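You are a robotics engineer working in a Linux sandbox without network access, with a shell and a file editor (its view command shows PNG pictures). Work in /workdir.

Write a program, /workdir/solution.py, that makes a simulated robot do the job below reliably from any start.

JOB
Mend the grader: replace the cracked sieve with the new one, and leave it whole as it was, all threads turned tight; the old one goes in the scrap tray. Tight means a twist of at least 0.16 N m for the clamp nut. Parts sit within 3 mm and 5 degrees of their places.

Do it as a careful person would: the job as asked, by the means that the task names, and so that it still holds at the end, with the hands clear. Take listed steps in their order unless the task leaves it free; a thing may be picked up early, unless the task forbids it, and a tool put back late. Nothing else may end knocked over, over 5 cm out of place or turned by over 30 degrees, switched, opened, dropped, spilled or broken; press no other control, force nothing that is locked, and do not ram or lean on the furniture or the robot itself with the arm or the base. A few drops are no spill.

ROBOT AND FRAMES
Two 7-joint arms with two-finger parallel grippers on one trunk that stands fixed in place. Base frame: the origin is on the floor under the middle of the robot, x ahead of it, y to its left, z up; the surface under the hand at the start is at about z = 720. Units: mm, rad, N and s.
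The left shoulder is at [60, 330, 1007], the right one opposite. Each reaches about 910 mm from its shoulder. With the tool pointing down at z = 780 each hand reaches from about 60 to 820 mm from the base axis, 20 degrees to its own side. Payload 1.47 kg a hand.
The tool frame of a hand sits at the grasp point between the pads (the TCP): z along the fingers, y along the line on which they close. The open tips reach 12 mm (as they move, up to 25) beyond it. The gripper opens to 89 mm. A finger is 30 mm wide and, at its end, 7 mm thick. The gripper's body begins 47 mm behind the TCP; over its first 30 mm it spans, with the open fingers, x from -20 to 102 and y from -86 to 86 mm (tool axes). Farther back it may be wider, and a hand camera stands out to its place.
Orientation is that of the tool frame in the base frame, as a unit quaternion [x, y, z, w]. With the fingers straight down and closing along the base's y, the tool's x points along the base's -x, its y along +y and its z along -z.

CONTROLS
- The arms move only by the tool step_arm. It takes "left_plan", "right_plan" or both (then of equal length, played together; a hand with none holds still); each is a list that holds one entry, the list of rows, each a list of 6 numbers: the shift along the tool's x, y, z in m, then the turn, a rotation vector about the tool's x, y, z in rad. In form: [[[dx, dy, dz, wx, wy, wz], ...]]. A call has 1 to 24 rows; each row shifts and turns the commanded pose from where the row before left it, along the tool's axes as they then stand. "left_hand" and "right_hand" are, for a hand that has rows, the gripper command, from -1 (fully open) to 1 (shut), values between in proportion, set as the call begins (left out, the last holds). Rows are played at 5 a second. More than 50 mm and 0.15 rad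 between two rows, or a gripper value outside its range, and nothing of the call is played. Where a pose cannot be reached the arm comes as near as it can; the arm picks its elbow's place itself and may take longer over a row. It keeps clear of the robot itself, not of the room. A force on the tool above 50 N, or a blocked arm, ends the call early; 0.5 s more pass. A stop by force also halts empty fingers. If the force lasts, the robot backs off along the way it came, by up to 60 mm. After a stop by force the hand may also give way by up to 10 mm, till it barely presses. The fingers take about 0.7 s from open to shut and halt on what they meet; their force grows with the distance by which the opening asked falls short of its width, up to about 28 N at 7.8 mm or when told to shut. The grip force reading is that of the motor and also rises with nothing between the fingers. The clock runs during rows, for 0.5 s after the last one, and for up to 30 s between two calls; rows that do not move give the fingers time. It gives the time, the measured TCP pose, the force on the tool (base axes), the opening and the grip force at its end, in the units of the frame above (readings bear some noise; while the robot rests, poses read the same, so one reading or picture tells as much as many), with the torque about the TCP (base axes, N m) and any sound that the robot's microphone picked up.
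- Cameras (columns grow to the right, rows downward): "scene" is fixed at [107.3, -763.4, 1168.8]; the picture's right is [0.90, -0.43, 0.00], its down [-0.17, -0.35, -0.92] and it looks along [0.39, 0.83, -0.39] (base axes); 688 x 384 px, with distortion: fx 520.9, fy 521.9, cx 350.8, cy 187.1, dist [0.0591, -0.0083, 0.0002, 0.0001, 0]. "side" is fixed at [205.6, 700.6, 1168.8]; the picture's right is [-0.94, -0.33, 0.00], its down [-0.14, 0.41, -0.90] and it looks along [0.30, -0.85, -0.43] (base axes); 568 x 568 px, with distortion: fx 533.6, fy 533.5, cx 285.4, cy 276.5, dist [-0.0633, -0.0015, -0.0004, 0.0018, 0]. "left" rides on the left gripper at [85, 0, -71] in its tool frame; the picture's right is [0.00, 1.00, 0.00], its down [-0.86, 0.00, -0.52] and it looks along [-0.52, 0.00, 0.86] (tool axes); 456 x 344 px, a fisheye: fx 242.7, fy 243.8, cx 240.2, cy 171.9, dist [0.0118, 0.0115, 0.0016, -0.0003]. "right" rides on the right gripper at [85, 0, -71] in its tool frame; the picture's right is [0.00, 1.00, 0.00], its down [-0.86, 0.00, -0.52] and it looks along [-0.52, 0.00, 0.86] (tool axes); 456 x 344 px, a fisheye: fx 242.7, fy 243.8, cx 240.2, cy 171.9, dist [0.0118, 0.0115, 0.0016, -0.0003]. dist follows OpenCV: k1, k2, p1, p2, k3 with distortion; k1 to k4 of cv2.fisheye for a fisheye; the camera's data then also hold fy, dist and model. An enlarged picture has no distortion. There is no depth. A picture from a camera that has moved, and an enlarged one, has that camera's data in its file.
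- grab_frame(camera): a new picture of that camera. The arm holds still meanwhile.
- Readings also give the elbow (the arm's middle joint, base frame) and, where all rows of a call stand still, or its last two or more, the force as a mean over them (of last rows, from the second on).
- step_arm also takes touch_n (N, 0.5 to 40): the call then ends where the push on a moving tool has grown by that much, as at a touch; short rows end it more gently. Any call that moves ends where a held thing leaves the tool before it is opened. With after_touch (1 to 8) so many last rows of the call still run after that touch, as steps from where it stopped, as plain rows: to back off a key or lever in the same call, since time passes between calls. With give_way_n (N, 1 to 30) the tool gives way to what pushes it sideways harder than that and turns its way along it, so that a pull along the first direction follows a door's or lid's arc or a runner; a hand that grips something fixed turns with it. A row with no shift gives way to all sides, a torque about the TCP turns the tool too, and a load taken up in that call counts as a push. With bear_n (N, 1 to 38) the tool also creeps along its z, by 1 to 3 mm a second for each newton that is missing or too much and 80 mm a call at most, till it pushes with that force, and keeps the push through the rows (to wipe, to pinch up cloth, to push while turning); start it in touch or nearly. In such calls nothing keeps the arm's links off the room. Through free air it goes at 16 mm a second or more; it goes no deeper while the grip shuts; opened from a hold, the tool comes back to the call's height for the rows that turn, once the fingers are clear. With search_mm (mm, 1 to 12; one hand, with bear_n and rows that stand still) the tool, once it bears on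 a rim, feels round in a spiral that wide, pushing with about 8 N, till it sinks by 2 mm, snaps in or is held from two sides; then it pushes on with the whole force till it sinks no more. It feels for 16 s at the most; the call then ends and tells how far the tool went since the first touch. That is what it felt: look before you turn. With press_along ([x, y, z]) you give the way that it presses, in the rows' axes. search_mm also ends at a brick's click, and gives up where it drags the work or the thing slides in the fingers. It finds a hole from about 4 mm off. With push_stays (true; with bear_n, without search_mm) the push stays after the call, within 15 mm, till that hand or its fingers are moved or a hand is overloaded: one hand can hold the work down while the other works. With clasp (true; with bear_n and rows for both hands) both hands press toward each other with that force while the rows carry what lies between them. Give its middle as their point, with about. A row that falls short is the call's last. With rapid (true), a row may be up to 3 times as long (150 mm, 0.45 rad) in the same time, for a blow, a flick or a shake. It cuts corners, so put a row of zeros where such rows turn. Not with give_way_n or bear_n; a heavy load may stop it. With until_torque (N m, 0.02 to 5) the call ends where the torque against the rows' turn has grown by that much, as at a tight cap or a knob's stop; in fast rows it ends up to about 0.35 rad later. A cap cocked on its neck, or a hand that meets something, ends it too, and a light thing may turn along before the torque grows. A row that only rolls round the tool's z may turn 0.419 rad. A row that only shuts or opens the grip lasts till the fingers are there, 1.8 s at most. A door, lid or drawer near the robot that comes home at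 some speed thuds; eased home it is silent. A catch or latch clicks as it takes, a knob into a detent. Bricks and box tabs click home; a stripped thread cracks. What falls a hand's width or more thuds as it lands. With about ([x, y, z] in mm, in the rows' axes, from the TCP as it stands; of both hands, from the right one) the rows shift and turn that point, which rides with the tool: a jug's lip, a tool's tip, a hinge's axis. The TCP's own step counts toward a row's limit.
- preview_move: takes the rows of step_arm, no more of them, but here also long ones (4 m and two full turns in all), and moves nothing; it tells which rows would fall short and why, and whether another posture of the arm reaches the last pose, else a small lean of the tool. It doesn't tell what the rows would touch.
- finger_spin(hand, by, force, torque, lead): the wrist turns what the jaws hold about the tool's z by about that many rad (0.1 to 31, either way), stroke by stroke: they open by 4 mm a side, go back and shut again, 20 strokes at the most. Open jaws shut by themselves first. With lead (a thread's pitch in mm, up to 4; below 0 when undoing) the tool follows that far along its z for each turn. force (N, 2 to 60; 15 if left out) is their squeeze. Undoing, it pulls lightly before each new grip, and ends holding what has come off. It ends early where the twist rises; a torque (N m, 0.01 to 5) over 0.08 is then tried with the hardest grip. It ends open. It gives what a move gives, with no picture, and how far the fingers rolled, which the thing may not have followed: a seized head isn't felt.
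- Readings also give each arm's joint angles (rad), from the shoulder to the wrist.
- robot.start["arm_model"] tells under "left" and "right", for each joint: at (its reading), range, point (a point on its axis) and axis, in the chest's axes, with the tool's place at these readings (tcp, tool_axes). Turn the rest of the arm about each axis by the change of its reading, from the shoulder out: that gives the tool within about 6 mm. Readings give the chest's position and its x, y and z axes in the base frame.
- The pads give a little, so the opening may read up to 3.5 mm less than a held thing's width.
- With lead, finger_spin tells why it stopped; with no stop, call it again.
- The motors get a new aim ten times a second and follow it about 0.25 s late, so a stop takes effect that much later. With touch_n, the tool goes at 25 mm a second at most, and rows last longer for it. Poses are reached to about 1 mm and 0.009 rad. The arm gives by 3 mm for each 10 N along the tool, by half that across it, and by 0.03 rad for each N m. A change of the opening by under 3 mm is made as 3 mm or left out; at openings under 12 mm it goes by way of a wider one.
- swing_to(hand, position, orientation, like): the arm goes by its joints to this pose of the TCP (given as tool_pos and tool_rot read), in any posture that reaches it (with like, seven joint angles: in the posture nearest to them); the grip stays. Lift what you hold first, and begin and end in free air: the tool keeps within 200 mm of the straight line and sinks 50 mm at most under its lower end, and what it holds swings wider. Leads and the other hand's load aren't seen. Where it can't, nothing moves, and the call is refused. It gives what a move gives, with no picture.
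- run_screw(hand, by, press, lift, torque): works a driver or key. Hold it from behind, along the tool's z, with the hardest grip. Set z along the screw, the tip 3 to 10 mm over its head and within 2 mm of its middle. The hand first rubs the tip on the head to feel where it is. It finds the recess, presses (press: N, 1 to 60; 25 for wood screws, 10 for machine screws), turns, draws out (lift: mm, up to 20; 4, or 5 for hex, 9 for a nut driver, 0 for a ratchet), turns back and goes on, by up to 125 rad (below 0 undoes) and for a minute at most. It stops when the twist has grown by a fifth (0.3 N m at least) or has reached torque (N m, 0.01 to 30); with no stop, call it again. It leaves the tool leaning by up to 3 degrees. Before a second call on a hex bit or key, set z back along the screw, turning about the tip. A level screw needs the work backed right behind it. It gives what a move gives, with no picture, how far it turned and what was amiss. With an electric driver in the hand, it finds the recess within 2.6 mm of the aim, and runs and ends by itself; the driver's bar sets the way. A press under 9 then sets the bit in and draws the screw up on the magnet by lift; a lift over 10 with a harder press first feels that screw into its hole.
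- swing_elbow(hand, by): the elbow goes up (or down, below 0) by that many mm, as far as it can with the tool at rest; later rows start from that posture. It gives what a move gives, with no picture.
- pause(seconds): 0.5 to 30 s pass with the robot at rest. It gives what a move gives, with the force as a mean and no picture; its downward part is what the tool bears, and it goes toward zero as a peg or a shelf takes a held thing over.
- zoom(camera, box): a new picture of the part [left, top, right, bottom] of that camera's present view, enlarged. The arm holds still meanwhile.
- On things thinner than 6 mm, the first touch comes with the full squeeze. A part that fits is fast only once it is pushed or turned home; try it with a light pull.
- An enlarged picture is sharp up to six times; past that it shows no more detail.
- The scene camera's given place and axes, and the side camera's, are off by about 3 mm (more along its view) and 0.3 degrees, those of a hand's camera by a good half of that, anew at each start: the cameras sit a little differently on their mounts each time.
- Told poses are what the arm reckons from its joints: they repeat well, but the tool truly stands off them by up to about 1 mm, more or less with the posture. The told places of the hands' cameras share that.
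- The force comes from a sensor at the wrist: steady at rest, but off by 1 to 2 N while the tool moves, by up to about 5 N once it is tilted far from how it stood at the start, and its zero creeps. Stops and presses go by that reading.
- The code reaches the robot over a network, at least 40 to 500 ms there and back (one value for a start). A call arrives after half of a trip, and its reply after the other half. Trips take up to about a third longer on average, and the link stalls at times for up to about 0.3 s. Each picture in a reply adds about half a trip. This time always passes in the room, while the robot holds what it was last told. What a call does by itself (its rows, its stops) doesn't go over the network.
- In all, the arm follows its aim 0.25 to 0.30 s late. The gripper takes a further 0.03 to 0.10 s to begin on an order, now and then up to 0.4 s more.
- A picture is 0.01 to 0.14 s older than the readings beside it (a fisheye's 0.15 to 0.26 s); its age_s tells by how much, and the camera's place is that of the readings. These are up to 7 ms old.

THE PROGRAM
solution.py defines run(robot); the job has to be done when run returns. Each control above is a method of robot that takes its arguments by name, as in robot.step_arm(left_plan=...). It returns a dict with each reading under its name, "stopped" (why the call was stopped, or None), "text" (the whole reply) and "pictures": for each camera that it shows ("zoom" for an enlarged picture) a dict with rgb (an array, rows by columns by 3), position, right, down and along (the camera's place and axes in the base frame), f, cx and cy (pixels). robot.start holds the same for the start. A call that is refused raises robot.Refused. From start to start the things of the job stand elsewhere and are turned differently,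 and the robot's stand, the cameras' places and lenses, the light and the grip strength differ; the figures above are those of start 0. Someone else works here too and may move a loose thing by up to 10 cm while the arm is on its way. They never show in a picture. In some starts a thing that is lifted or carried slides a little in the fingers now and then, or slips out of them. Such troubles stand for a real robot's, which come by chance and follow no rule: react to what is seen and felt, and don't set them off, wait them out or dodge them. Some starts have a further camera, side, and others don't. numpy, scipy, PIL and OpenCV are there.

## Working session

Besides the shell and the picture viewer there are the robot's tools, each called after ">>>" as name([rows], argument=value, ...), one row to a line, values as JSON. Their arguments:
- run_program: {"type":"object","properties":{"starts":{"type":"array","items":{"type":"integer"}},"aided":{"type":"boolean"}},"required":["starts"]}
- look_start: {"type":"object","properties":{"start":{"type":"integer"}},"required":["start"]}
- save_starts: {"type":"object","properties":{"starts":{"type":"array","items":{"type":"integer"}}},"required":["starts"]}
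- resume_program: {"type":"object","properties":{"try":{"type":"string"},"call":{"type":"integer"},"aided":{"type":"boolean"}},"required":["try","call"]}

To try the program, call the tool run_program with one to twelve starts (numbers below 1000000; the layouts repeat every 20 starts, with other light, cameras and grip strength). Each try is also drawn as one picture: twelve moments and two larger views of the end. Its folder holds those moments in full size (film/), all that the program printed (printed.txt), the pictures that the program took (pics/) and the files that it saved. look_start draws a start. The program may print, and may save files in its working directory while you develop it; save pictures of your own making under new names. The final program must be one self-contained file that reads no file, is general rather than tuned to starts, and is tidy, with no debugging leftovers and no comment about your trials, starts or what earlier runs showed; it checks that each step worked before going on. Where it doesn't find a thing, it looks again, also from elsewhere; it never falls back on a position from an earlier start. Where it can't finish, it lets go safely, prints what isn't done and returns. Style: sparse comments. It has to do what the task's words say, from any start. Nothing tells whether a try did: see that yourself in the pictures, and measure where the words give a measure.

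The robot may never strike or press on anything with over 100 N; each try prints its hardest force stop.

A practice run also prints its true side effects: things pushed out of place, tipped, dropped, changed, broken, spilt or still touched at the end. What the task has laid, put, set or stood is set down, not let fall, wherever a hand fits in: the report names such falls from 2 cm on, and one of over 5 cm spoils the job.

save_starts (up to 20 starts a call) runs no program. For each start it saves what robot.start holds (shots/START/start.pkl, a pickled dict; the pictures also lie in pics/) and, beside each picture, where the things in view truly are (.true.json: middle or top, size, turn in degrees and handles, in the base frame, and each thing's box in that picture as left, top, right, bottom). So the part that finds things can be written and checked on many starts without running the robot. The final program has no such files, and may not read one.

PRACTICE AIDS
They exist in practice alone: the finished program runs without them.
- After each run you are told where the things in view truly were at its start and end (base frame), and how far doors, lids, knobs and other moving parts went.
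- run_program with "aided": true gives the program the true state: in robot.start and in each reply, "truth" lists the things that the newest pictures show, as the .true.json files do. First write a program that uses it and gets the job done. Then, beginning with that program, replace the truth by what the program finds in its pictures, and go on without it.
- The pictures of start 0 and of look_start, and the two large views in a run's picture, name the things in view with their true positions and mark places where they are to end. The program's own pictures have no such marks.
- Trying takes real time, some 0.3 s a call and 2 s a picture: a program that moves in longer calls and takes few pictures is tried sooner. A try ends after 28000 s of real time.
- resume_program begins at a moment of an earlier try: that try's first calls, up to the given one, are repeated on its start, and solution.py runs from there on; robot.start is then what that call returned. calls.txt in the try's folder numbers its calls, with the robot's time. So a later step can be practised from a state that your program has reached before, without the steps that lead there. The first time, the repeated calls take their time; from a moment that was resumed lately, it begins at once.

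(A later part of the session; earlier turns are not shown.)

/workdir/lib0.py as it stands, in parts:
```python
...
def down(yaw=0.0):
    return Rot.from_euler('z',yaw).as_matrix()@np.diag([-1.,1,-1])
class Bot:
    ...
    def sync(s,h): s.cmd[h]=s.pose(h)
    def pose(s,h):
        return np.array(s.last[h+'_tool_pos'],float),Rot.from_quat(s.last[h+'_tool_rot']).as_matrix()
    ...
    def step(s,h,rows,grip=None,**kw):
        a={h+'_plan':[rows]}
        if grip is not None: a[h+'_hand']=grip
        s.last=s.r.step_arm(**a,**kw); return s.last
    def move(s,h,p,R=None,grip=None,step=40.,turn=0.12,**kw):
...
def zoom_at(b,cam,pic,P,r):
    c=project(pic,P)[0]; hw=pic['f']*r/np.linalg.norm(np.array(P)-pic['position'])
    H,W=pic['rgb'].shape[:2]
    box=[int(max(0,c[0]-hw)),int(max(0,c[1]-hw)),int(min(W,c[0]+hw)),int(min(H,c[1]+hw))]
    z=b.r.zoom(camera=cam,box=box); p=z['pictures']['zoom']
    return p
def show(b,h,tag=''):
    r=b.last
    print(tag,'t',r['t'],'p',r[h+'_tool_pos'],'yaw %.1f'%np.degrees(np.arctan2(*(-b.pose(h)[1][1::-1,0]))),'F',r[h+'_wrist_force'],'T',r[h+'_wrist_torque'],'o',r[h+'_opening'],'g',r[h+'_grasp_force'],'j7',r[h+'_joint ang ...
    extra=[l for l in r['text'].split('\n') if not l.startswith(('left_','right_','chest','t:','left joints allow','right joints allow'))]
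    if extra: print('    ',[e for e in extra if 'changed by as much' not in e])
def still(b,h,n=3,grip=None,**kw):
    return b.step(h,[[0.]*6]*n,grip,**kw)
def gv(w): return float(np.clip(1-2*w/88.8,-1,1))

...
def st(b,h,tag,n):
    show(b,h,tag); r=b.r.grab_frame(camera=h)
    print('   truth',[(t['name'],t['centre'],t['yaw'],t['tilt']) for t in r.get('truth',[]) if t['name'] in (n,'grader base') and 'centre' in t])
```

>>> resume_program(try="runs/008_start0", call=230, aided=true)

```text
start 0: the program ran to its end; ended at 551 s after 26 calls; force stops 0; side effects: none; picture: runs/010_start0/film.png
truly, at the start (base frame, mm): green sieve middle [507.0, -100.0, 759.0], turned -90.0 degrees; blue sieve middle [507.0, -100.0, 780.0], turned -90.0 degrees; new sieve middle [407.0, -279.0, 733.0], turned 169.0 degrees; red sieve middle [507.0, -100.0, 822.0], turned -90.0 degrees; grader lid middle [507.0, -100.0, 844.0], turned -90.0 degrees; clamp nut middle [507.0, -100.0, 869.0], turned -90.0 degrees; cracked sieve middle [507.0, -100.0, 801.0], turned -90.0 degrees; scrap tray top [424.0, 149.0, 724.0], turned -106.0 degrees; scrap tray middle [424.0, 149.0, 737.0], turned -106.0 degrees; spindle middle [597.0, 325.0, 765.0], turned -90.0 degrees; grader base middle [507.0, -100.0, 795.0], turned -90.0 degrees; thumb nut middle [447.0, 330.0, 728.0], turned -90.0 degrees; red plug middle [394.0, -446.0, 726.0], turned 0.0 degrees; blue plug middle [488.0, -474.0, 726.0], turned 0.0 degrees; die block middle [597.0, 365.0, 738.0], turned -90.0 degrees; thumb nut middle [447.0, 410.0, 728.0], turned -90.0 degrees
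truly, at the end (base frame, mm): green sieve middle [507.0, -100.0, 759.0], turned -90.0 degrees; blue sieve middle [507.0, -99.0, 780.0], turned -90.0 degrees; new sieve middle [507.0, -100.0, 801.0], turned 174.0 degrees; red sieve middle [652.0, 24.0, 733.0], turned -96.0 degrees; grader lid middle [589.0, -249.0, 734.0], turned -90.0 degrees; clamp nut middle [382.0, -99.0, 730.0], turned 91.0 degrees; cracked sieve middle [424.0, 150.0, 737.0], turned -96.0 degrees; scrap tray top [424.0, 149.0, 724.0], turned -106.0 degrees; grader base middle [507.0, -100.0, 795.0], turned -90.0 degrees; leaflet middle [830.0, -81.0, 853.0], turned -100.0 degrees; scrap tray middle [424.0, 149.0, 737.0], turned -106.0 degrees; thumb nut middle [447.0, 330.0, 728.0], turned -90.0 degrees; thumb nut middle [447.0, 410.0, 728.0], turned -90.0 degrees; spindle middle [597.0, 325.0, 765.0], turned -90.0 degrees; cup die middle [597.0, 410.0, 756.0], turned -90.0 degrees; die block middle [597.0, 365.0, 738.0], turned -90.0 degrees
before t 521.7 p [639.1, 30.9, 750.9] yaw -28.5 F [-0.1, -1.2, 1.2] T [0.07, 0.01, 0.0] o 39.7 g 0.1 j7 -1.986 stop None
   truth [('red sieve', [647.0, 14.0, 733.0], -96.0, 0), ('grader base', [507.0, -100.0, 795.0], -90.0, 0)]
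shut 1.00 t 524.0 p [638.9, 31.4, 751.2] yaw -28.5 F [-0.2, 0.2, 0.0] T [-0.02, 0.01, -0.01] o 18.4 g 27.7 j7 -1.986 stop None
   truth [('red sieve', [652.0, 24.0, 734.0], -96.0, 0), ('grader base', [507.0, -100.0, 795.0], -90.0, 0)]
   open [652.0, 24.0, 733.0]
shut 0.57 t 529.9 p [652.4, 23.6, 750.6] yaw -28.5 F [0.1, -0.5, -0.2] T [0.09, 0.02, -0.01] o 18.9 g 0.0 j7 -2.011 stop None
   truth [('red sieve', [652.0, 24.0, 733.0], -96.0, 0), ('grader base', [507.0, -100.0, 795.0], -90.0, 0)]
   open [652.0, 24.0, 733.0]
shut 0.64 t 535.6 p [652.7, 23.8, 751.9] yaw -29.1 F [-0.7, -1.0, 2.5] T [0.03, 0.06, -0.03] o 18.4 g 17.2 j7 -2.002 stop None
   truth [('red sieve', [652.0, 24.0, 734.0], -96.0, 0), ('grader base', [507.0, -100.0, 795.0], -90.0, 0)]
   open [652.0, 24.0, 733.0]
shut 0.73 t 541.2 p [652.0, 24.4, 752.2] yaw -29.0 F [0.3, -0.2, 1.0] T [0.12, -0.09, 0.0] o 18.4 g 21.8 j7 -2.0 stop None
   truth [('red sieve', [652.0, 24.0, 734.0], -96.0, 0), ('grader base', [507.0, -100.0, 795.0], -90.0, 0)]
   open [652.0, 24.0, 733.0]
shut 1.00 t 547.0 p [651.9, 24.4, 751.0] yaw -28.5 F [0.2, -0.2, -0.2] T [0.07, -0.04, 0.0] o 18.4 g 28.1 j7 -2.009 stop None
   truth [('red sieve', [652.0, 24.0, 734.0], -96.0, 0), ('grader base', [507.0, -100.0, 795.0], -90.0, 0)]
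   open [652.0, 24.0, 733.0]
```

```bash
cd /workdir; cat lib0.py > solution.py; cat >> solution.py <<'E'
def run(robot):
    b=Bot(robot); h='right'
    G=np.array([507,-100,0.]); R=down(-0.5); A=np.array([639,31,0.]); n='red sieve'
    st(b,h,'before',n); print(b.last['right_joint angles'])
    for z in (870,830,790,770,751):
        b.move(h,A+[0,0,z],R); st(b,h,z,n); print(b.last['right_joint angles'])
    b.move(h,A+[0,0,910],R); st(b,h,'up',n)
    b.move(h,A+[0,0,751],R); st(b,h,'fast',n)
E
```

```text
(no output)
```

>>> resume_program(try="runs/008_start0", call=229, aided=true)

```text
start 0: the program ran to its end; ended at 536 s after 15 calls; force stops 0; side effects: none; picture: runs/011_start0/film.png
truly, at the start (base frame, mm): green sieve middle [507.0, -100.0, 759.0], turned -90.0 degrees; blue sieve middle [507.0, -100.0, 780.0], turned -90.0 degrees; new sieve middle [407.0, -279.0, 733.0], turned 169.0 degrees; red sieve middle [507.0, -100.0, 822.0], turned -90.0 degrees; grader lid middle [507.0, -100.0, 844.0], turned -90.0 degrees; clamp nut middle [507.0, -100.0, 869.0], turned -90.0 degrees; cracked sieve middle [507.0, -100.0, 801.0], turned -90.0 degrees; scrap tray top [424.0, 149.0, 724.0], turned -106.0 degrees; scrap tray middle [424.0, 149.0, 737.0], turned -106.0 degrees; spindle middle [597.0, 325.0, 765.0], turned -90.0 degrees; grader base middle [507.0, -100.0, 795.0], turned -90.0 degrees; thumb nut middle [447.0, 330.0, 728.0], turned -90.0 degrees; red plug middle [394.0, -446.0, 726.0], turned 0.0 degrees; blue plug middle [488.0, -474.0, 726.0], turned 0.0 degrees; die block middle [597.0, 365.0, 738.0], turned -90.0 degrees; thumb nut middle [447.0, 410.0, 728.0], turned -90.0 degrees
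truly, at the end (base frame, mm): green sieve middle [507.0, -100.0, 759.0], turned -90.0 degrees; blue sieve middle [507.0, -99.0, 780.0], turned -90.0 degrees; new sieve middle [507.0, -100.0, 801.0], turned 174.0 degrees; red sieve middle [651.0, -56.0, 733.0], turned -95.0 degrees; grader lid middle [589.0, -249.0, 734.0], turned -90.0 degrees; clamp nut middle [382.0, -99.0, 730.0], turned 91.0 degrees; cracked sieve middle [424.0, 150.0, 737.0], turned -96.0 degrees; scrap tray top [424.0, 149.0, 724.0], turned -106.0 degrees; grader base middle [507.0, -100.0, 795.0], turned -90.0 degrees; leaflet middle [830.0, -81.0, 853.0], turned -100.0 degrees; scrap tray middle [424.0, 149.0, 737.0], turned -106.0 degrees; thumb nut middle [447.0, 330.0, 728.0], turned -90.0 degrees; thumb nut middle [447.0, 410.0, 728.0], turned -90.0 degrees; spindle middle [597.0, 325.0, 765.0], turned -90.0 degrees; cup die middle [597.0, 410.0, 756.0], turned -90.0 degrees; die block middle [597.0, 365.0, 738.0], turned -90.0 degrees
before t 519.9 p [639.4, 30.7, 908.8] yaw -28.4 F [0.0, -0.6, -0.1] T [0.11, -0.02, 0.0] o 39.7 g 0.1 j7 -2.016 stop None
   truth [('red sieve', [639.0, 31.0, 733.0], -94.0, 0), ('grader base', [507.0, -100.0, 795.0], -90.0, 0)]
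[0.443, 0.864, 0.225, 0.948, -0.176, 1.346, -2.016]
870 t 522.2 p [639.0, 32.1, 871.8] yaw -28.5 F [0.5, -0.3, -0.8] T [0.07, 0.07, 0.0] o 39.7 g 0.1 j7 -2.005 stop None
   truth [('red sieve', [639.0, 31.0, 733.0], -94.0, 0), ('grader base', [507.0, -100.0, 795.0], -90.0, 0)]
[0.436, 0.883, 0.225, 1.025, -0.183, 1.253, -2.005]
830 t 524.6 p [639.0, 31.2, 829.9] yaw -28.5 F [0.1, -0.4, 0.1] T [0.07, 0.02, 0.0] o 39.7 g 0.0 j7 -1.998 stop None
   truth [('red sieve', [639.0, 31.0, 733.0], -94.0, 0), ('grader base', [507.0, -100.0, 795.0], -90.0, 0)]
[0.429, 0.916, 0.223, 1.087, -0.194, 1.157, -1.998]
790 t 526.9 p [639.2, 30.9, 790.9] yaw -29.0 F [0.2, -0.3, 0.1] T [0.06, 0.04, 0.0] o 39.7 g 0.0 j7 -1.984 stop None
   truth [('red sieve', [650.0, -56.0, 733.0], -95.0, 0), ('grader base', [507.0, -100.0, 795.0], -90.0, 0)]
[0.429, 0.963, 0.216, 1.117, -0.202, 1.08, -1.984]
770 t 529.2 p [639.5, 30.5, 770.4] yaw -29.0 F [0.1, -0.4, -0.1] T [0.08, 0.02, -0.01] o 39.7 g 0.1 j7 -1.981 stop None
   truth [('red sieve', [650.0, -56.0, 733.0], -95.0, 0), ('grader base', [507.0, -100.0, 795.0], -90.0, 0)]
[0.429, 0.995, 0.215, 1.124, -0.209, 1.044, -1.981]
751 t 530.8 p [639.4, 30.8, 750.4] yaw -28.5 F [-0.1, -0.6, -0.3] T [0.1, -0.01, 0.0] o 39.7 g 0.1 j7 -1.986 stop None
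   truth [('red sieve', [651.0, -56.0, 733.0], -95.0, 0), ('grader base', [507.0, -100.0, 795.0], -90.0, 0)]
[0.431, 1.028, 0.213, 1.122, -0.216, 1.014, -1.986]
up t 533.7 p [638.7, 30.9, 908.9] yaw -28.6 F [0.0, -0.5, -0.4] T [0.08, 0.01, -0.01] o 39.7 g 0.1 j7 -2.016 stop None
   truth [('red sieve', [650.0, -56.0, 733.0], -94.0, 0), ('grader base', [507.0, -100.0, 795.0], -90.0, 0)]
fast t 535.7 p [639.5, 31.4, 752.4] yaw -28.6 F [0.0, -0.1, 0.6] T [0.03, -0.03, 0.0] o 39.7 g 0.1 j7 -1.988 stop None
   truth [('red sieve', [651.0, -56.0, 733.0], -95.0, 0), ('grader base', [507.0, -100.0, 795.0], -90.0, 0)]
```

```bash
cd /workdir; cut -c1-150 runs/011_start0/printed.txt | head -9
```

```text
before t 519.9 p [639.4, 30.7, 908.8] yaw -28.4 F [0.0, -0.6, -0.1] T [0.11, -0.02, 0.0] o 39.7 g 0.1 j7 -2.016 stop None
   truth [('red sieve', [639.0, 31.0, 733.0], -94.0, 0), ('grader base', [507.0, -100.0, 795.0], -90.0, 0)]
[0.443, 0.864, 0.225, 0.948, -0.176, 1.346, -2.016]
870 t 522.2 p [639.0, 32.1, 871.8] yaw -28.5 F [0.5, -0.3, -0.8] T [0.07, 0.07, 0.0] o 39.7 g 0.1 j7 -2.005 stop None
   truth [('red sieve', [639.0, 31.0, 733.0], -94.0, 0), ('grader base', [507.0, -100.0, 795.0], -90.0, 0)]
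[0.436, 0.883, 0.225, 1.025, -0.183, 1.253, -2.005]
830 t 524.6 p [639.0, 31.2, 829.9] yaw -28.5 F [0.1, -0.4, 0.1] T [0.07, 0.02, 0.0] o 39.7 g 0.0 j7 -1.998 stop None
   truth [('red sieve', [639.0, 31.0, 733.0], -94.0, 0), ('grader base', [507.0, -100.0, 795.0], -90.0, 0)]
[0.429, 0.916, 0.223, 1.087, -0.194, 1.157, -1.998]
```

```bash
cd /workdir; tail -1 runs/011_start0/calls.txt; cat lib0.py > solution.py; cat >> solution.py <<'E'
def run(robot):
    b=Bot(robot); h='right'; b.last=robot.pause(seconds=0.5)
    G=np.array([507,-100,0.]); R=down(-0.5)
    b.move(h,[639,31,910],R)
    def where(n):
        r=robot.grab_frame(camera=h); return np.array([t for t in r['truth'] if t['name']==n][0]['centre'])*[1,1,0]
    for n,A,zg,w in (('red sieve',[651,-56,0],751,20),('grader lid',[589,-249,0],756,30),('clamp nut',[382,-99,0],746,40)):
        A=np.array(A,float)
        b.move(h,A+[0,0,910],R,grip=gv(w+20))
        for k in range(3):
            b.move(h,A+[0,0,780],R); A2=where(n)
            if np.linalg.norm(A2-A)<3: break
            print('moved',A2); A=A2
        b.move(h,A+[0,0,zg],R); still(b,h,4,1); st(b,h,'grip',n)
        b.move(h,A+[0,0,910],R); b.move(h,G+[0,0,910],R); st(b,h,'over',n)
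        b.move(h,G+[0,0,zg+140],R,touch_n=2,step=2); show(b,h,'touch')
        if w<40:
            still(b,h,3,bear_n=5,search_mm=4); b.sync(h); st(b,h,'search',n)
            still(b,h,4,gv(w+12)); st(b,h,'released',n)
            p,_=b.pose(h); b.move(h,[p[0],p[1],910],R)
    st(b,h,'nut on post',n)
    ps=robot.grab_frame(camera='side')['pictures']['side']
    zoom_at(b,'side',ps,G+[0,0,880],40)
E
```

```text
244 536.0 s grab_frame
```

>>> resume_program(try="runs/011_start0", call=244, aided=true)

```text
start 0: the program ran to its end; ended at 629 s after 45 calls; force stops 1, the hardest at 50 N; side effects: grader knob is still touched; picture: runs/012_start0/film.png
truly, at the start (base frame, mm): green sieve middle [507.0, -100.0, 759.0], turned -90.0 degrees; blue sieve middle [507.0, -100.0, 780.0], turned -90.0 degrees; new sieve middle [407.0, -279.0, 733.0], turned 169.0 degrees; red sieve middle [507.0, -100.0, 822.0], turned -90.0 degrees; grader lid middle [507.0, -100.0, 844.0], turned -90.0 degrees; clamp nut middle [507.0, -100.0, 869.0], turned -90.0 degrees; cracked sieve middle [507.0, -100.0, 801.0], turned -90.0 degrees; scrap tray top [424.0, 149.0, 724.0], turned -106.0 degrees; scrap tray middle [424.0, 149.0, 737.0], turned -106.0 degrees; spindle middle [597.0, 325.0, 765.0], turned -90.0 degrees; grader base middle [507.0, -100.0, 795.0], turned -90.0 degrees; thumb nut middle [447.0, 330.0, 728.0], turned -90.0 degrees; red plug middle [394.0, -446.0, 726.0], turned 0.0 degrees; blue plug middle [488.0, -474.0, 726.0], turned 0.0 degrees; die block middle [597.0, 365.0, 738.0], turned -90.0 degrees; thumb nut middle [447.0, 410.0, 728.0], turned -90.0 degrees
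truly, at the end (base frame, mm): green sieve middle [507.0, -100.0, 759.0], turned -90.0 degrees; blue sieve middle [507.0, -100.0, 780.0], turned -91.0 degrees; new sieve middle [507.0, -101.0, 801.0], turned 170.0 degrees; red sieve middle [507.0, -100.0, 822.0], turned -96.0 degrees; grader lid middle [506.0, -100.0, 844.0], turned -100.0 degrees; clamp nut middle [507.0, -100.0, 876.0], turned 91.0 degrees; cracked sieve middle [424.0, 150.0, 737.0], turned -96.0 degrees; scrap tray top [424.0, 149.0, 724.0], turned -106.0 degrees; grader base middle [507.0, -100.0, 795.0], turned -90.0 degrees; thumb nut middle [447.0, 330.0, 728.0], turned -90.0 degrees; thumb nut middle [447.0, 410.0, 728.0], turned -90.0 degrees; spindle middle [597.0, 325.0, 765.0], turned -90.0 degrees; scrap tray middle [424.0, 149.0, 737.0], turned -106.0 degrees; cup die middle [597.0, 410.0, 756.0], turned -90.0 degrees; leaflet middle [830.0, -81.0, 853.0], turned -100.0 degrees; die block middle [597.0, 365.0, 738.0], turned -90.0 degrees
ve', [507.0, -99.0, 822.0], -96.0, 0), ('grader base', [507.0, -100.0, 795.0], -90.0, 0)]
grip t 581.3 p [589.1, -249.6, 756.4] yaw -28.7 F [0.3, -0.5, -0.1] T [0.07, 0.08, -0.02] o 29.6 g 27.7 j7 -2.395 stop None
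     ['stops so far: 1, the hardest at 50 N']
   truth [('grader lid', [589.0, -249.0, 734.0], -90.0, 0), ('grader base', [507.0, -100.0, 795.0], -90.0, 0)]
over t 585.2 p [506.5, -101.0, 910.9] yaw -28.7 F [0.4, -0.6, -0.6] T [0.11, 0.05, -0.01] o 29.6 g 28.3 j7 -2.112 stop None
     ['stops so far: 1, the hardest at 50 N']
   truth [('grader lid', [506.0, -100.0, 889.0], -90.0, 0), ('grader base', [507.0, -100.0, 795.0], -90.0, 0)]
touch t 588.0 p [507.2, -100.2, 896.5] yaw -28.7 F [0.2, -0.1, -0.4] T [0.04, 0.03, -0.01] o 29.6 g 28.0 j7 -2.105 stop None
     ['stops so far: 1, the hardest at 50 N']
search t 608.3 p [506.0, -100.4, 865.9] yaw -27.4 F [2.5, 1.4, -0.4] T [0.04, 0.04, -0.01] o 28.8 g 28.0 j7 -2.107 stop None
     ['the right tool went since the first touch: [-1.3, -0.6, -0.2]', 'stops so far: 1, the hardest at 50 N']
   truth [('grader lid', [506.0, -100.0, 844.0], -101.0, 0), ('grader base', [507.0, -100.0, 795.0], -90.0, 0)]
released t 610.6 p [505.6, -100.7, 865.8] yaw -27.4 F [0.3, -0.4, 0.0] T [0.07, 0.06, -0.01] o 41.9 g 0.0 j7 -2.108 stop None
     ['stops so far: 1, the hardest at 50 N']
   truth [('grader lid', [506.0, -100.0, 844.0], -100.0, 0), ('grader base', [507.0, -100.0, 795.0], -90.0, 0)]
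grip t 619.3 p [382.0, -99.3, 745.9] yaw -28.4 F [0.4, -0.7, -0.3] T [0.11, 0.06, 0.0] o 40.0 g 27.8 j7 -1.848 stop None
     ['stops so far: 1, the hardest at 50 N']
   truth [('clamp nut', [382.0, -99.0, 730.0], 91.0, 0), ('grader base', [507.0, -100.0, 795.0], -90.0, 0)]
over t 624.1 p [506.5, -99.8, 909.8] yaw -28.8 F [0.4, -0.6, -0.6] T [0.11, 0.06, -0.01] o 40.0 g 27.8 j7 -2.11 stop None
     ['stops so far: 1, the hardest at 50 N']
   truth [('clamp nut', [507.0, -100.0, 894.0], 91.0, 0), ('grader base', [507.0, -100.0, 795.0], -90.0, 0)]
touch t 627.4 p [506.6, -100.3, 891.9] yaw -28.9 F [0.5, -0.3, 0.1] T [0.0, 0.07, -0.01] o 40.0 g 27.5 j7 -2.101 stop stopped in row 11 (right
     ['stops so far: 1, the hardest at 50 N']
nut on post t 627.4 p [506.6, -100.3, 891.9] yaw -28.9 F [0.5, -0.3, 0.1] T [0.0, 0.07, -0.01] o 40.0 g 27.5 j7 -2.101 stop stopped in row 11 (right
     ['stops so far: 1, the hardest at 50 N']
   truth [('clamp nut', [507.0, -100.0, 876.0], 91.0, 0), ('grader base', [507.0, -100.0, 795.0], -90.0, 0)]
```

```bash
cd /workdir; cut -c1-150 runs/012_start0/printed.txt | head -14; tail -1 runs/012_start0/calls.txt
```

```text
grip t 547.5 p [650.8, -56.7, 751.7] yaw -28.6 F [-0.2, -0.4, 0.2] T [0.1, -0.05, -0.01] o 18.9 g 27.9 j7 -2.112 stop None
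   truth [('red sieve', [650.0, -56.0, 734.0], -95.0, 0), ('grader base', [507.0, -100.0, 795.0], -90.0, 0)]
over t 552.8 p [506.8, -99.0, 909.8] yaw -28.6 F [0.1, -0.3, -0.8] T [0.05, 0.01, -0.01] o 18.9 g 27.6 j7 -2.122 stop None
   truth [('red sieve', [506.0, -99.0, 892.0], -95.0, 0), ('grader base', [507.0, -100.0, 795.0], -90.0, 0)]
touch t 556.0 p [507.2, -99.4, 891.0] yaw -28.6 F [-0.1, -0.1, -0.9] T [0.03, -0.01, 0.0] o 18.9 g 28.2 j7 -2.115 stop None
search t 569.5 p [507.5, -99.7, 839.1] yaw -29.1 F [-0.2, -0.3, -1.2] T [0.06, -0.03, -0.01] o 18.4 g 27.8 j7 -2.086 stop stopped in row 3 (right 
     ['the right tool went since the first touch: [0.0, 0.0, -1.5]', 'stops so far: 1, the hardest at 50 N', 'stopped in row 3 (right hand): the force
   truth [('red sieve', [507.0, -99.0, 823.0], -96.0, 0), ('grader base', [507.0, -100.0, 795.0], -90.0, 0)]
released t 571.7 p [507.6, -99.8, 839.2] yaw -29.2 F [-0.2, -0.3, -0.6] T [0.06, -0.02, -0.02] o 32.0 g 0.1 j7 -2.086 stop None
     ['stops so far: 1, the hardest at 50 N']
   truth [('red sieve', [507.0, -99.0, 822.0], -96.0, 0), ('grader base', [507.0, -100.0, 795.0], -90.0, 0)]
grip t 581.3 p [589.1, -249.6, 756.4] yaw -28.7 F [0.3, -0.5, -0.1] T [0.07, 0.08, -0.02] o 29.6 g 27.7 j7 -2.395 stop None
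     ['stops so far: 1, the hardest at 50 N']
   truth [('grader lid', [589.0, -249.0, 734.0], -90.0, 0), ('grader base', [507.0, -100.0, 795.0], -90.0, 0)]
289 628.5 s zoom
```

```bash
cd /workdir; sed -i "s/'left joints allow',/'left joints allow','stops so far',/" lib0.py; cat lib0.py > solution.py; cat >> solution.py <<'E'
def run(robot):
    b=Bot(robot); h='right'; b.last=robot.pause(seconds=0.5)
    G=np.array([507,-100,0.]); n='clamp nut'
    t0=time.time()
    for k in range(7):
        p,R=b.pose(h)
        b.last=robot.grab_frame(camera=h) and b.last
        rows=[[0,0,1.25e-3*0.4/(2*np.pi),0,0,0.4]]*13
        b.step(h,rows,until_torque=0.1); st(b,h,'stroke',n)
        if b.last['stopped']: break
        still(b,h,1,gv(54)); b.step(h,[[0,0,0,0,0,-0.4]]*13); still(b,h,1,1); show(b,h,'regrip')
    for k in range(10):
        b.step(h,[[0,0,0,0,0,0.03]]*2+[[0.]*6]*3); st(b,h,'tight',n)
E
```

```text
(no output)
```

>>> resume_program(try="runs/012_start0", call=289, aided=true)

```text
start 0: the program ran to its end; ended at 735 s after 63 calls; force stops 1, the hardest at 50 N; side effects: grader knob is still touched; picture: runs/013_start0/film.png
truly, at the start (base frame, mm): green sieve middle [507.0, -100.0, 759.0], turned -90.0 degrees; blue sieve middle [507.0, -100.0, 780.0], turned -90.0 degrees; new sieve middle [407.0, -279.0, 733.0], turned 169.0 degrees; red sieve middle [507.0, -100.0, 822.0], turned -90.0 degrees; grader lid middle [507.0, -100.0, 844.0], turned -90.0 degrees; clamp nut middle [507.0, -100.0, 869.0], turned -90.0 degrees; cracked sieve middle [507.0, -100.0, 801.0], turned -90.0 degrees; scrap tray top [424.0, 149.0, 724.0], turned -106.0 degrees; scrap tray middle [424.0, 149.0, 737.0], turned -106.0 degrees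; spindle middle [597.0, 325.0, 765.0], turned -90.0 degrees; grader base middle [507.0, -100.0, 795.0], turned -90.0 degrees; thumb nut middle [447.0, 330.0, 728.0], turned -90.0 degrees; red plug middle [394.0, -446.0, 726.0], turned 0.0 degrees; blue plug middle [488.0, -474.0, 726.0], turned 0.0 degrees; die block middle [597.0, 365.0, 738.0], turned -90.0 degrees; thumb nut middle [447.0, 410.0, 728.0], turned -90.0 degrees
truly, at the end (base frame, mm): green sieve middle [507.0, -100.0, 759.0], turned -90.0 degrees; blue sieve middle [507.0, -100.0, 780.0], turned -91.0 degrees; new sieve middle [507.0, -100.0, 801.0], turned 170.0 degrees; red sieve middle [507.0, -100.0, 822.0], turned -97.0 degrees; grader lid middle [506.0, -100.0, 844.0], turned -101.0 degrees; clamp nut middle [507.0, -100.0, 869.0], turned 131.0 degrees; cracked sieve middle [424.0, 150.0, 737.0], turned -96.0 degrees; scrap tray top [424.0, 149.0, 724.0], turned -106.0 degrees; grader base middle [507.0, -100.0, 795.0], turned -90.0 degrees; thumb nut middle [447.0, 330.0, 728.0], turned -90.0 degrees; thumb nut middle [447.0, 410.0, 728.0], turned -90.0 degrees; spindle middle [597.0, 325.0, 765.0], turned -90.0 degrees; scrap tray middle [424.0, 149.0, 737.0], turned -106.0 degrees; cup die middle [597.0, 410.0, 756.0], turned -90.0 degrees; leaflet middle [830.0, -81.0, 853.0], turned -100.0 degrees; die block middle [597.0, 365.0, 738.0], turned -90.0 degrees
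00.0, 795.0], -90.0, 0)]
regrip t 711.8 p [507.4, -100.4, 882.4] yaw -28.7 F [-0.3, -1.4, 0.2] T [0.07, 0.04, -0.01] o 38.7 g 28.3 j7 -2.077 stop None
tight t 713.7 p [507.4, -100.5, 882.4] yaw -31.9 F [-0.1, -0.9, 0.1] T [0.08, -0.01, 0.03] o 38.7 g 28.4 j7 -2.023 stop None
   truth [('clamp nut', [507.0, -100.0, 869.0], 162.0, 0), ('grader base', [507.0, -100.0, 795.0], -90.0, 0)]
tight t 716.0 p [507.3, -100.5, 882.4] yaw -35.3 F [-0.1, -0.8, -0.2] T [0.08, -0.01, 0.01] o 38.7 g 27.7 j7 -1.965 stop None
   truth [('clamp nut', [507.0, -100.0, 869.0], 159.0, 0), ('grader base', [507.0, -100.0, 795.0], -90.0, 0)]
tight t 718.2 p [507.2, -100.6, 882.4] yaw -39.2 F [0.2, -0.6, -0.3] T [0.09, 0.06, 0.02] o 38.7 g 28.1 j7 -1.902 stop None
   truth [('clamp nut', [507.0, -100.0, 869.0], 155.0, 0), ('grader base', [507.0, -100.0, 795.0], -90.0, 0)]
tight t 720.5 p [507.2, -100.7, 882.4] yaw -42.5 F [-0.1, -0.6, -0.5] T [0.09, 0.02, 0.01] o 38.7 g 27.9 j7 -1.845 stop None
   truth [('clamp nut', [507.0, -100.0, 869.0], 151.0, 0), ('grader base', [507.0, -100.0, 795.0], -90.0, 0)]
tight t 722.8 p [507.1, -100.7, 882.4] yaw -45.9 F [-1.9, -2.7, 0.7] T [0.11, -0.02, 0.03] o 38.7 g 28.1 j7 -1.785 stop None
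   truth [('clamp nut', [507.0, -100.0, 869.0], 148.0, 0), ('grader base', [507.0, -100.0, 795.0], -90.0, 0)]
tight t 725.0 p [507.1, -100.8, 882.4] yaw -49.3 F [-2.0, -3.1, 0.7] T [0.14, -0.05, 0.03] o 38.7 g 27.9 j7 -1.728 stop None
   truth [('clamp nut', [507.0, -100.0, 869.0], 145.0, 0), ('grader base', [507.0, -100.0, 795.0], -90.0, 0)]
tight t 727.3 p [507.0, -100.9, 882.4] yaw -52.4 F [-1.7, -3.2, 0.5] T [0.12, -0.02, 0.03] o 38.7 g 28.6 j7 -1.674 stop None
   truth [('clamp nut', [507.0, -100.0, 869.0], 142.0, 0), ('grader base', [507.0, -100.0, 795.0], -90.0, 0)]
tight t 729.6 p [506.9, -100.9, 882.3] yaw -56.1 F [-1.8, -3.2, 0.8] T [0.16, -0.02, 0.03] o 38.7 g 27.6 j7 -1.611 stop None
   truth [('clamp nut', [507.0, -100.0, 869.0], 138.0, 0), ('grader base', [507.0, -100.0, 795.0], -90.0, 0)]
tight t 731.9 p [506.7, -101.1, 882.5] yaw -59.6 F [-1.8, -2.8, 0.9] T [0.13, -0.03, 0.03] o 38.7 g 27.9 j7 -1.552 stop None
   truth [('clamp nut', [507.0, -100.0, 869.0], 134.0, 0), ('grader base', [507.0, -100.0, 795.0], -90.0, 0)]
tight t 734.1 p [506.6, -101.1, 882.5] yaw -63.0 F [-1.7, -2.7, 0.9] T [0.12, 0.01, 0.03] o 38.7 g 27.8 j7 -1.494 stop None
   truth [('clamp nut', [507.0, -100.0, 869.0], 131.0, 0), ('grader base', [507.0, -100.0, 795.0], -90.0, 0)]
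```

```bash
cd /workdir; cut -c1-160 runs/013_start0/printed.txt | head -26
```

```text
stroke t 635.0 p [506.5, -99.1, 891.0] yaw 33.4 F [-0.7, 0.7, -0.5] T [0.11, 0.08, -0.01] o 40.0 g 28.3 j7 3.016 stop None
   truth [('clamp nut', [507.0, -100.0, 875.0], 153.0, 0), ('grader base', [507.0, -100.0, 795.0], -90.0, 0)]
regrip t 642.8 p [507.3, -100.4, 891.0] yaw -28.8 F [0.2, -0.4, -0.4] T [0.07, 0.01, 0.0] o 40.0 g 27.1 j7 -2.093 stop None
stroke t 646.6 p [507.3, -98.9, 890.0] yaw 33.2 F [-1.1, 1.8, 1.7] T [0.07, 0.05, 0.02] o 40.0 g 27.3 j7 3.021 stop None
   truth [('clamp nut', [507.0, -100.0, 874.0], -145.0, 0), ('grader base', [507.0, -100.0, 795.0], -90.0, 0)]
regrip t 653.1 p [507.6, -100.6, 889.1] yaw -28.6 F [0.1, -0.5, -0.2] T [0.07, 0.01, 0.0] o 39.7 g 27.5 j7 -2.089 stop None
stroke t 658.5 p [507.5, -98.5, 887.9] yaw 33.2 F [1.3, 2.4, -0.2] T [0.07, 0.07, 0.02] o 39.7 g 28.0 j7 3.025 stop None
   truth [('clamp nut', [507.0, -100.0, 873.0], -83.0, 0), ('grader base', [507.0, -100.0, 795.0], -90.0, 0)]
regrip t 665.4 p [506.8, -100.1, 888.0] yaw -28.5 F [0.8, -0.2, -0.3] T [0.06, 0.1, 0.01] o 39.7 g 27.4 j7 -2.089 stop None
stroke t 669.3 p [506.8, -99.0, 886.8] yaw 33.4 F [-0.5, 2.0, -0.3] T [0.09, 0.04, 0.03] o 39.7 g 28.4 j7 3.021 stop None
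   truth [('clamp nut', [507.0, -100.0, 872.0], -21.0, 0), ('grader base', [507.0, -100.0, 795.0], -90.0, 0)]
regrip t 676.0 p [507.6, -100.6, 886.6] yaw -28.6 F [0.2, 0.0, -0.4] T [0.07, 0.0, -0.01] o 39.7 g 27.8 j7 -2.087 stop None
stroke t 681.9 p [507.6, -98.5, 885.6] yaw 33.4 F [1.8, 2.9, -0.1] T [0.03, 0.03, 0.02] o 39.7 g 27.7 j7 3.021 stop None
   truth [('clamp nut', [507.0, -100.0, 871.0], 41.0, 0), ('grader base', [507.0, -100.0, 795.0], -90.0, 0)]
regrip t 688.8 p [507.1, -100.2, 885.7] yaw -28.5 F [0.1, -0.3, -0.6] T [0.06, 0.0, 0.0] o 39.2 g 27.8 j7 -2.08 stop None
stroke t 694.2 p [507.1, -98.8, 884.8] yaw 33.4 F [-1.1, 1.8, 1.8] T [0.08, -0.02, 0.03] o 39.2 g 28.2 j7 3.021 stop None
   truth [('clamp nut', [507.0, -100.0, 870.0], 103.0, 0), ('grader base', [507.0, -100.0, 795.0], -90.0, 0)]
regrip t 700.6 p [506.8, -100.2, 883.9] yaw -28.8 F [0.3, -0.4, 0.0] T [0.17, 0.02, -0.03] o 38.7 g 27.9 j7 -2.079 stop None
stroke t 705.3 p [506.7, -99.0, 882.7] yaw 33.2 F [-0.1, 2.3, -0.2] T [0.06, 0.06, 0.03] o 38.7 g 27.8 j7 3.018 stop None
   truth [('clamp nut', [507.0, -100.0, 869.0], 165.0, 0), ('grader base', [507.0, -100.0, 795.0], -90.0, 0)]
regrip t 711.8 p [507.4, -100.4, 882.4] yaw -28.7 F [-0.3, -1.4, 0.2] T [0.07, 0.04, -0.01] o 38.7 g 28.3 j7 -2.077 stop None
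tight t 713.7 p [507.4, -100.5, 882.4] yaw -31.9 F [-0.1, -0.9, 0.1] T [0.08, -0.01, 0.03] o 38.7 g 28.4 j7 -2.023 stop None
   truth [('clamp nut', [507.0, -100.0, 869.0], 162.0, 0), ('grader base', [507.0, -100.0, 795.0], -90.0, 0)]
tight t 716.0 p [507.3, -100.5, 882.4] yaw -35.3 F [-0.1, -0.8, -0.2] T [0.08, -0.01, 0.01] o 38.7 g 27.7 j7 -1.965 stop None
   truth [('clamp nut', [507.0, -100.0, 869.0], 159.0, 0), ('grader base', [507.0, -100.0, 795.0], -90.0, 0)]
tight t 718.2 p [507.2, -100.6, 882.4] yaw -39.2 F [0.2, -0.6, -0.3] T [0.09, 0.06, 0.02] o 38.7 g 28.1 j7 -1.902 stop None
```

```bash
cd /workdir; tail -1 runs/013_start0/calls.txt; cat lib0.py > solution.py; cat >> solution.py <<'E'
def run(robot):
    b=Bot(robot); h='right'; b.last=robot.pause(seconds=0.5)
    G=np.array([507,-100,0.]); n='clamp nut'
    for k in range(32):
        b.step(h,[[0,0,0,0,0,0.06]]*2+[[0.]*6]*2); r=b.last
        t=robot.grab_frame(camera=h)['truth']
        print(k,'yaw %.1f'%np.degrees(np.arctan2(*(-b.pose(h)[1][1::-1,0]))),r[h+'_wrist_force'],r[h+'_wrist_torque'][2],r[h+'_opening'],[x['yaw'] for x in t if x['name'] in (n,'grader base','grader lid')],[l for l in r['text'].split('\n') if 'sound' in l or 'heard' in l])
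        if r[h+'_wrist_torque'][2]>0.6: break
E
```

```text
352 734.4 s grab_frame
```

>>> resume_program(try="runs/013_start0", call=352, aided=true)

```text
start 0: the program ran to its end; ended at 802 s after 65 calls; force stops 0; side effects: grader knob is still touched; picture: runs/014_start0/film.png
truly, at the start (base frame, mm): green sieve middle [507.0, -100.0, 759.0], turned -90.0 degrees; blue sieve middle [507.0, -100.0, 780.0], turned -90.0 degrees; new sieve middle [407.0, -279.0, 733.0], turned 169.0 degrees; red sieve middle [507.0, -100.0, 822.0], turned -90.0 degrees; grader lid middle [507.0, -100.0, 844.0], turned -90.0 degrees; clamp nut middle [507.0, -100.0, 869.0], turned -90.0 degrees; cracked sieve middle [507.0, -100.0, 801.0], turned -90.0 degrees; scrap tray top [424.0, 149.0, 724.0], turned -106.0 degrees; scrap tray middle [424.0, 149.0, 737.0], turned -106.0 degrees; spindle middle [597.0, 325.0, 765.0], turned -90.0 degrees; grader base middle [507.0, -100.0, 795.0], turned -90.0 degrees; thumb nut middle [447.0, 330.0, 728.0], turned -90.0 degrees; red plug middle [394.0, -446.0, 726.0], turned 0.0 degrees; blue plug middle [488.0, -474.0, 726.0], turned 0.0 degrees; die block middle [597.0, 365.0, 738.0], turned -90.0 degrees; thumb nut middle [447.0, 410.0, 728.0], turned -90.0 degrees
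truly, at the end (base frame, mm): green sieve middle [508.0, -101.0, 760.0], turned -92.0 degrees; blue sieve middle [508.0, -101.0, 780.0], turned -92.0 degrees; new sieve middle [508.0, -102.0, 801.0], turned 169.0 degrees; red sieve middle [508.0, -101.0, 822.0], turned -98.0 degrees; grader lid middle [508.0, -101.0, 844.0], turned -102.0 degrees; clamp nut middle [508.0, -101.0, 868.0], turned -89.0 degrees; cracked sieve middle [424.0, 150.0, 737.0], turned -96.0 degrees; scrap tray top [424.0, 149.0, 724.0], turned -106.0 degrees; grader base middle [508.0, -101.0, 795.0], turned -92.0 degrees; thumb nut middle [447.0, 330.0, 728.0], turned -90.0 degrees; thumb nut middle [447.0, 410.0, 728.0], turned -90.0 degrees; spindle middle [597.0, 325.0, 765.0], turned -90.0 degrees; scrap tray middle [424.0, 149.0, 737.0], turned -106.0 degrees; cup die middle [597.0, 410.0, 756.0], turned -90.0 degrees; leaflet middle [830.0, -81.0, 853.0], turned -100.0 degrees; die block middle [597.0, 365.0, 738.0], turned -90.0 degrees
0 yaw -70.0 [-1.7, -3.2, 0.9] 0.03 38.7 [-101.0, 124.0, -90.0] []
1 yaw -76.5 [-2.1, -2.5, 0.6] 0.03 38.7 [-101.0, 117.0, -90.0] []
2 yaw -83.8 [-2.1, -2.7, 0.7] 0.03 38.7 [-101.0, 110.0, -90.0] []
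3 yaw -90.3 [-4.2, -3.1, 1.2] 0.04 38.7 [-101.0, 104.0, -90.0] []
4 yaw -97.5 [-4.2, -2.3, 1.2] 0.03 38.7 [-101.0, 96.0, -90.0] []
5 yaw -104.1 [-4.7, -4.2, 2.3] 0.02 38.7 [-101.0, 90.0, -90.0] []
6 yaw -110.9 [-4.0, -2.4, 0.7] 0.03 38.4 [-101.0, 83.0, -90.0] []
7 yaw -117.9 [-3.8, -2.0, 1.1] 0.03 38.4 [-101.0, 76.0, -90.0] []
8 yaw -124.9 [-4.1, -2.4, 1.0] 0.02 38.4 [-101.0, 69.0, -90.0] []
9 yaw -131.9 [-5.1, -2.4, 0.8] 0.02 38.4 [-101.0, 62.0, -90.0] []
10 yaw -138.6 [-4.7, -2.3, 1.1] 0.04 38.4 [-101.0, 55.0, -90.0] []
11 yaw -145.2 [-5.0, -2.1, 0.7] 0.0 38.4 [-101.0, 49.0, -90.0] []
12 yaw -152.3 [-5.9, -2.1, 1.4] 0.02 38.4 [-101.0, 42.0, -90.0] []
13 yaw -159.3 [-5.9, -1.7, 1.3] 0.02 38.4 [-101.0, 35.0, -90.0] []
14 yaw -165.9 [-5.7, -1.8, 1.6] 0.02 38.4 [-101.0, 28.0, -90.0] []
15 yaw -172.8 [-5.7, -1.8, 1.7] 0.01 38.4 [-101.0, 21.0, -90.0] []
16 yaw -179.7 [-5.8, -0.1, 1.4] 0.02 38.4 [-101.0, 15.0, -90.0] []
17 yaw 173.3 [-5.2, 0.4, 1.7] 0.02 38.4 [-101.0, 8.0, -90.0] []
18 yaw 166.4 [-5.0, 0.6, -0.2] 0.03 38.4 [-101.0, 1.0, -90.0] []
19 yaw 159.7 [-4.8, 0.7, -0.2] 0.02 38.4 [-101.0, -6.0, -90.0] []
20 yaw 152.7 [-4.2, 0.4, 0.1] 0.0 38.4 [-101.0, -13.0, -90.0] []
21 yaw 145.9 [-4.0, 0.8, 0.0] 0.02 38.4 [-101.0, -20.0, -90.0] []
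22 yaw 138.9 [-2.5, 2.1, -0.1] 0.03 38.4 [-101.0, -27.0, -90.0] []
23 yaw 132.4 [-2.6, 2.1, -0.4] 0.02 38.4 [-101.0, -33.0, -90.0] []
24 yaw 125.0 [-2.4, 2.1, -0.3] 0.02 38.4 [-101.0, -41.0, -90.0] []
25 yaw 118.3 [-2.9, 1.4, -0.1] 0.03 38.4 [-101.0, -47.0, -90.0] []
26 yaw 111.6 [-0.5, 1.9, -0.3] 0.02 38.4 [-101.0, -54.0, -90.0] []
27 yaw 104.6 [-1.2, 2.1, -0.4] 0.04 38.4 [-101.0, -61.0, -90.0] []
28 yaw 97.7 [1.8, 2.2, -0.2] 0.03 38.4 [-102.0, -68.0, -92.0] []
29 yaw 90.6 [2.5, 2.1, -0.3] 0.03 38.4 [-102.0, -75.0, -92.0] []
30 yaw 84.0 [2.7, 2.3, -0.1] 0.04 38.4 [-102.0, -82.0, -92.0] []
31 yaw 76.9 [2.7, 2.0, -0.2] 0.04 38.4 [-102.0, -89.0, -92.0] []
```

```bash
cd /workdir; tail -1 runs/014_start0/calls.txt; cat lib0.py > solution.py; cat >> solution.py <<'E'
def run(robot):
    b=Bot(robot); h='right'; b.last=robot.pause(seconds=0.5)
    n='clamp nut'
    still(b,h,1,gv(54)); b.step(h,[[0,0,0,0,0,-0.4]]*11); b.sync(h); b.move(h,[508,-101,884]); still(b,h,1,1)
    for k in range(36):
        b.step(h,[[0,0,0,0,0,0.05]]*2+[[0.]*6]*2); r=b.last
        t=robot.grab_frame(camera=h)['truth']
        print(k,'yaw %.1f'%np.degrees(np.arctan2(*(-b.pose(h)[1][1::-1,0]))),r[h+'_wrist_force'],r[h+'_wrist_torque'][2],r[h+'_opening'],[x['yaw'] for x in t if x['name'] in (n,'grader base','grader lid')],[l for l in r['text'].split('\n') if 'sound' in l or 'heard' in l])
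        if r[h+'_wrist_torque'][2]>0.7 or [x['yaw'] for x in t if x['name']=='grader base'][0]<-115: break
E
```

```text
417 802.0 s grab_frame
```

>>> resume_program(try="runs/014_start0", call=417, aided=true)

```text
start 0: the program ran to its end; ended at 851 s after 43 calls; force stops 0; side effects: grader knob is still touched; picture: runs/015_start0/film.png
truly, at the start (base frame, mm): green sieve middle [507.0, -100.0, 759.0], turned -90.0 degrees; blue sieve middle [507.0, -100.0, 780.0], turned -90.0 degrees; new sieve middle [407.0, -279.0, 733.0], turned 169.0 degrees; red sieve middle [507.0, -100.0, 822.0], turned -90.0 degrees; grader lid middle [507.0, -100.0, 844.0], turned -90.0 degrees; clamp nut middle [507.0, -100.0, 869.0], turned -90.0 degrees; cracked sieve middle [507.0, -100.0, 801.0], turned -90.0 degrees; scrap tray top [424.0, 149.0, 724.0], turned -106.0 degrees; scrap tray middle [424.0, 149.0, 737.0], turned -106.0 degrees; spindle middle [597.0, 325.0, 765.0], turned -90.0 degrees; grader base middle [507.0, -100.0, 795.0], turned -90.0 degrees; thumb nut middle [447.0, 330.0, 728.0], turned -90.0 degrees; red plug middle [394.0, -446.0, 726.0], turned 0.0 degrees; blue plug middle [488.0, -474.0, 726.0], turned 0.0 degrees; die block middle [597.0, 365.0, 738.0], turned -90.0 degrees; thumb nut middle [447.0, 410.0, 728.0], turned -90.0 degrees
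truly, at the end (base frame, mm): green sieve middle [511.0, -101.0, 759.0], turned -120.0 degrees; blue sieve middle [510.0, -101.0, 780.0], turned -121.0 degrees; new sieve middle [510.0, -101.0, 801.0], turned 140.0 degrees; red sieve middle [510.0, -101.0, 822.0], turned -126.0 degrees; grader lid middle [510.0, -100.0, 844.0], turned -130.0 degrees; clamp nut middle [511.0, -101.0, 868.0], turned 179.0 degrees; cracked sieve middle [424.0, 150.0, 737.0], turned -96.0 degrees; scrap tray top [424.0, 149.0, 724.0], turned -106.0 degrees; grader base middle [511.0, -101.0, 795.0], turned -120.0 degrees; thumb nut middle [447.0, 330.0, 728.0], turned -90.0 degrees; thumb nut middle [447.0, 410.0, 728.0], turned -90.0 degrees; spindle middle [597.0, 325.0, 765.0], turned -90.0 degrees; scrap tray middle [424.0, 149.0, 737.0], turned -106.0 degrees; cup die middle [597.0, 410.0, 756.0], turned -90.0 degrees; leaflet middle [830.0, -81.0, 853.0], turned -100.0 degrees; die block middle [597.0, 365.0, 738.0], turned -90.0 degrees
0 yaw -36.7 [-1.2, -2.2, 1.7] -0.05 40.0 [-102.0, -94.0, -92.0] []
1 yaw -42.3 [0.4, -0.7, -0.3] 0.03 40.0 [-102.0, -100.0, -92.0] []
2 yaw -48.2 [-1.7, -1.6, 0.5] -0.01 40.0 [-102.0, -106.0, -92.0] []
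3 yaw -53.9 [-0.4, -1.2, -0.2] 0.07 40.0 [-102.0, -111.0, -92.0] []
4 yaw -59.5 [1.1, 0.2, -0.4] 0.14 40.0 [-102.0, -117.0, -92.0] []
5 yaw -65.1 [-0.2, -1.0, -0.4] 0.12 40.0 [-102.0, -122.0, -92.0] []
6 yaw -70.8 [-0.1, -1.5, 1.3] 0.07 40.0 [-102.0, -128.0, -92.0] []
7 yaw -76.2 [0.5, -0.7, 0.3] 0.15 39.7 [-102.0, -133.0, -92.0] []
8 yaw -82.0 [-2.8, -0.2, -0.1] 0.33 39.7 [-102.0, -138.0, -92.0] []
9 yaw -87.5 [-1.4, -0.9, -0.1] 0.34 39.7 [-102.0, -144.0, -92.0] []
10 yaw -93.5 [-2.6, -2.9, -0.1] 0.28 39.2 [-103.0, -144.0, -92.0] []
11 yaw -99.3 [-2.5, -1.9, -0.2] 0.24 38.7 [-104.0, -145.0, -93.0] []
12 yaw -105.0 [1.9, 0.3, 0.2] 0.18 38.4 [-107.0, -150.0, -96.0] []
13 yaw -111.1 [1.0, -0.2, -0.2] 0.11 38.7 [-108.0, -155.0, -98.0] []
14 yaw -116.7 [1.3, -2.2, 0.0] -0.01 38.7 [-113.0, -160.0, -102.0] []
15 yaw -122.2 [0.1, -1.4, 0.0] 0.23 38.7 [-117.0, -165.0, -106.0] []
16 yaw -128.0 [-0.4, 0.4, 0.1] 0.12 38.7 [-121.0, -171.0, -111.0] []
17 yaw -133.7 [-0.5, 0.2, -0.2] 0.08 38.7 [-126.0, -176.0, -115.0] []
18 yaw -139.4 [0.4, 0.0, -0.2] 0.25 39.2 [-130.0, 179.0, -120.0] []
```

```bash
cd /workdir; cat lib0.py > solution.py; cat >> solution.py <<'E'
def run(robot):
    b=Bot(robot); h='right'; b.last=robot.pause(seconds=0.5)
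    n='clamp nut'
    still(b,h,1,gv(54)); b.step(h,[[0,0,0,0,0,-0.4]]*11); b.sync(h); b.move(h,[508,-101,884]); still(b,h,1,1)
    def rep(k):
        r=b.last; T=[r[h+'_wrist_torque'][2]]
        for i in range(3): T.append(robot.pause(seconds=0.5)[h+'_wrist_torque'][2])
        t=robot.grab_frame(camera=h)['truth']
        y=[x['yaw'] for x in t if x['name'] in (n,'grader base')]
        print(k,'z',r[h+'_tool_pos'][2],'yaw %.1f'%np.degrees(np.arctan2(*(-b.pose(h)[1][1::-1,0]))),r[h+'_wrist_force'],T,r[h+'_opening'],y,y[0]-y[1],str(r['stopped'])[:40],[l for l in r['text'].split('\n') if 'sound' in l or 'heard' in l])
        return T,y
    still(b,h,5,bear_n=12,push_stays=True); print([l for l in b.last['text'].split('\n') if not l.startswith('left')]); rep('press')
    for k in range(22):
        b.step(h,[[0,0,0,0,0,0.05]]*2+[[0.]*6]*2,bear_n=12,push_stays=True); T,y=rep(k)
        if np.mean(T)>0.6 or y[1]<-105: break
    for k in range(10):
        b.step(h,[[0,0,0,0,0,-0.02]]*2+[[0.]*6]*2,bear_n=12,push_stays=True); T,y=rep(-k)
E
```

```text
(no output)
```

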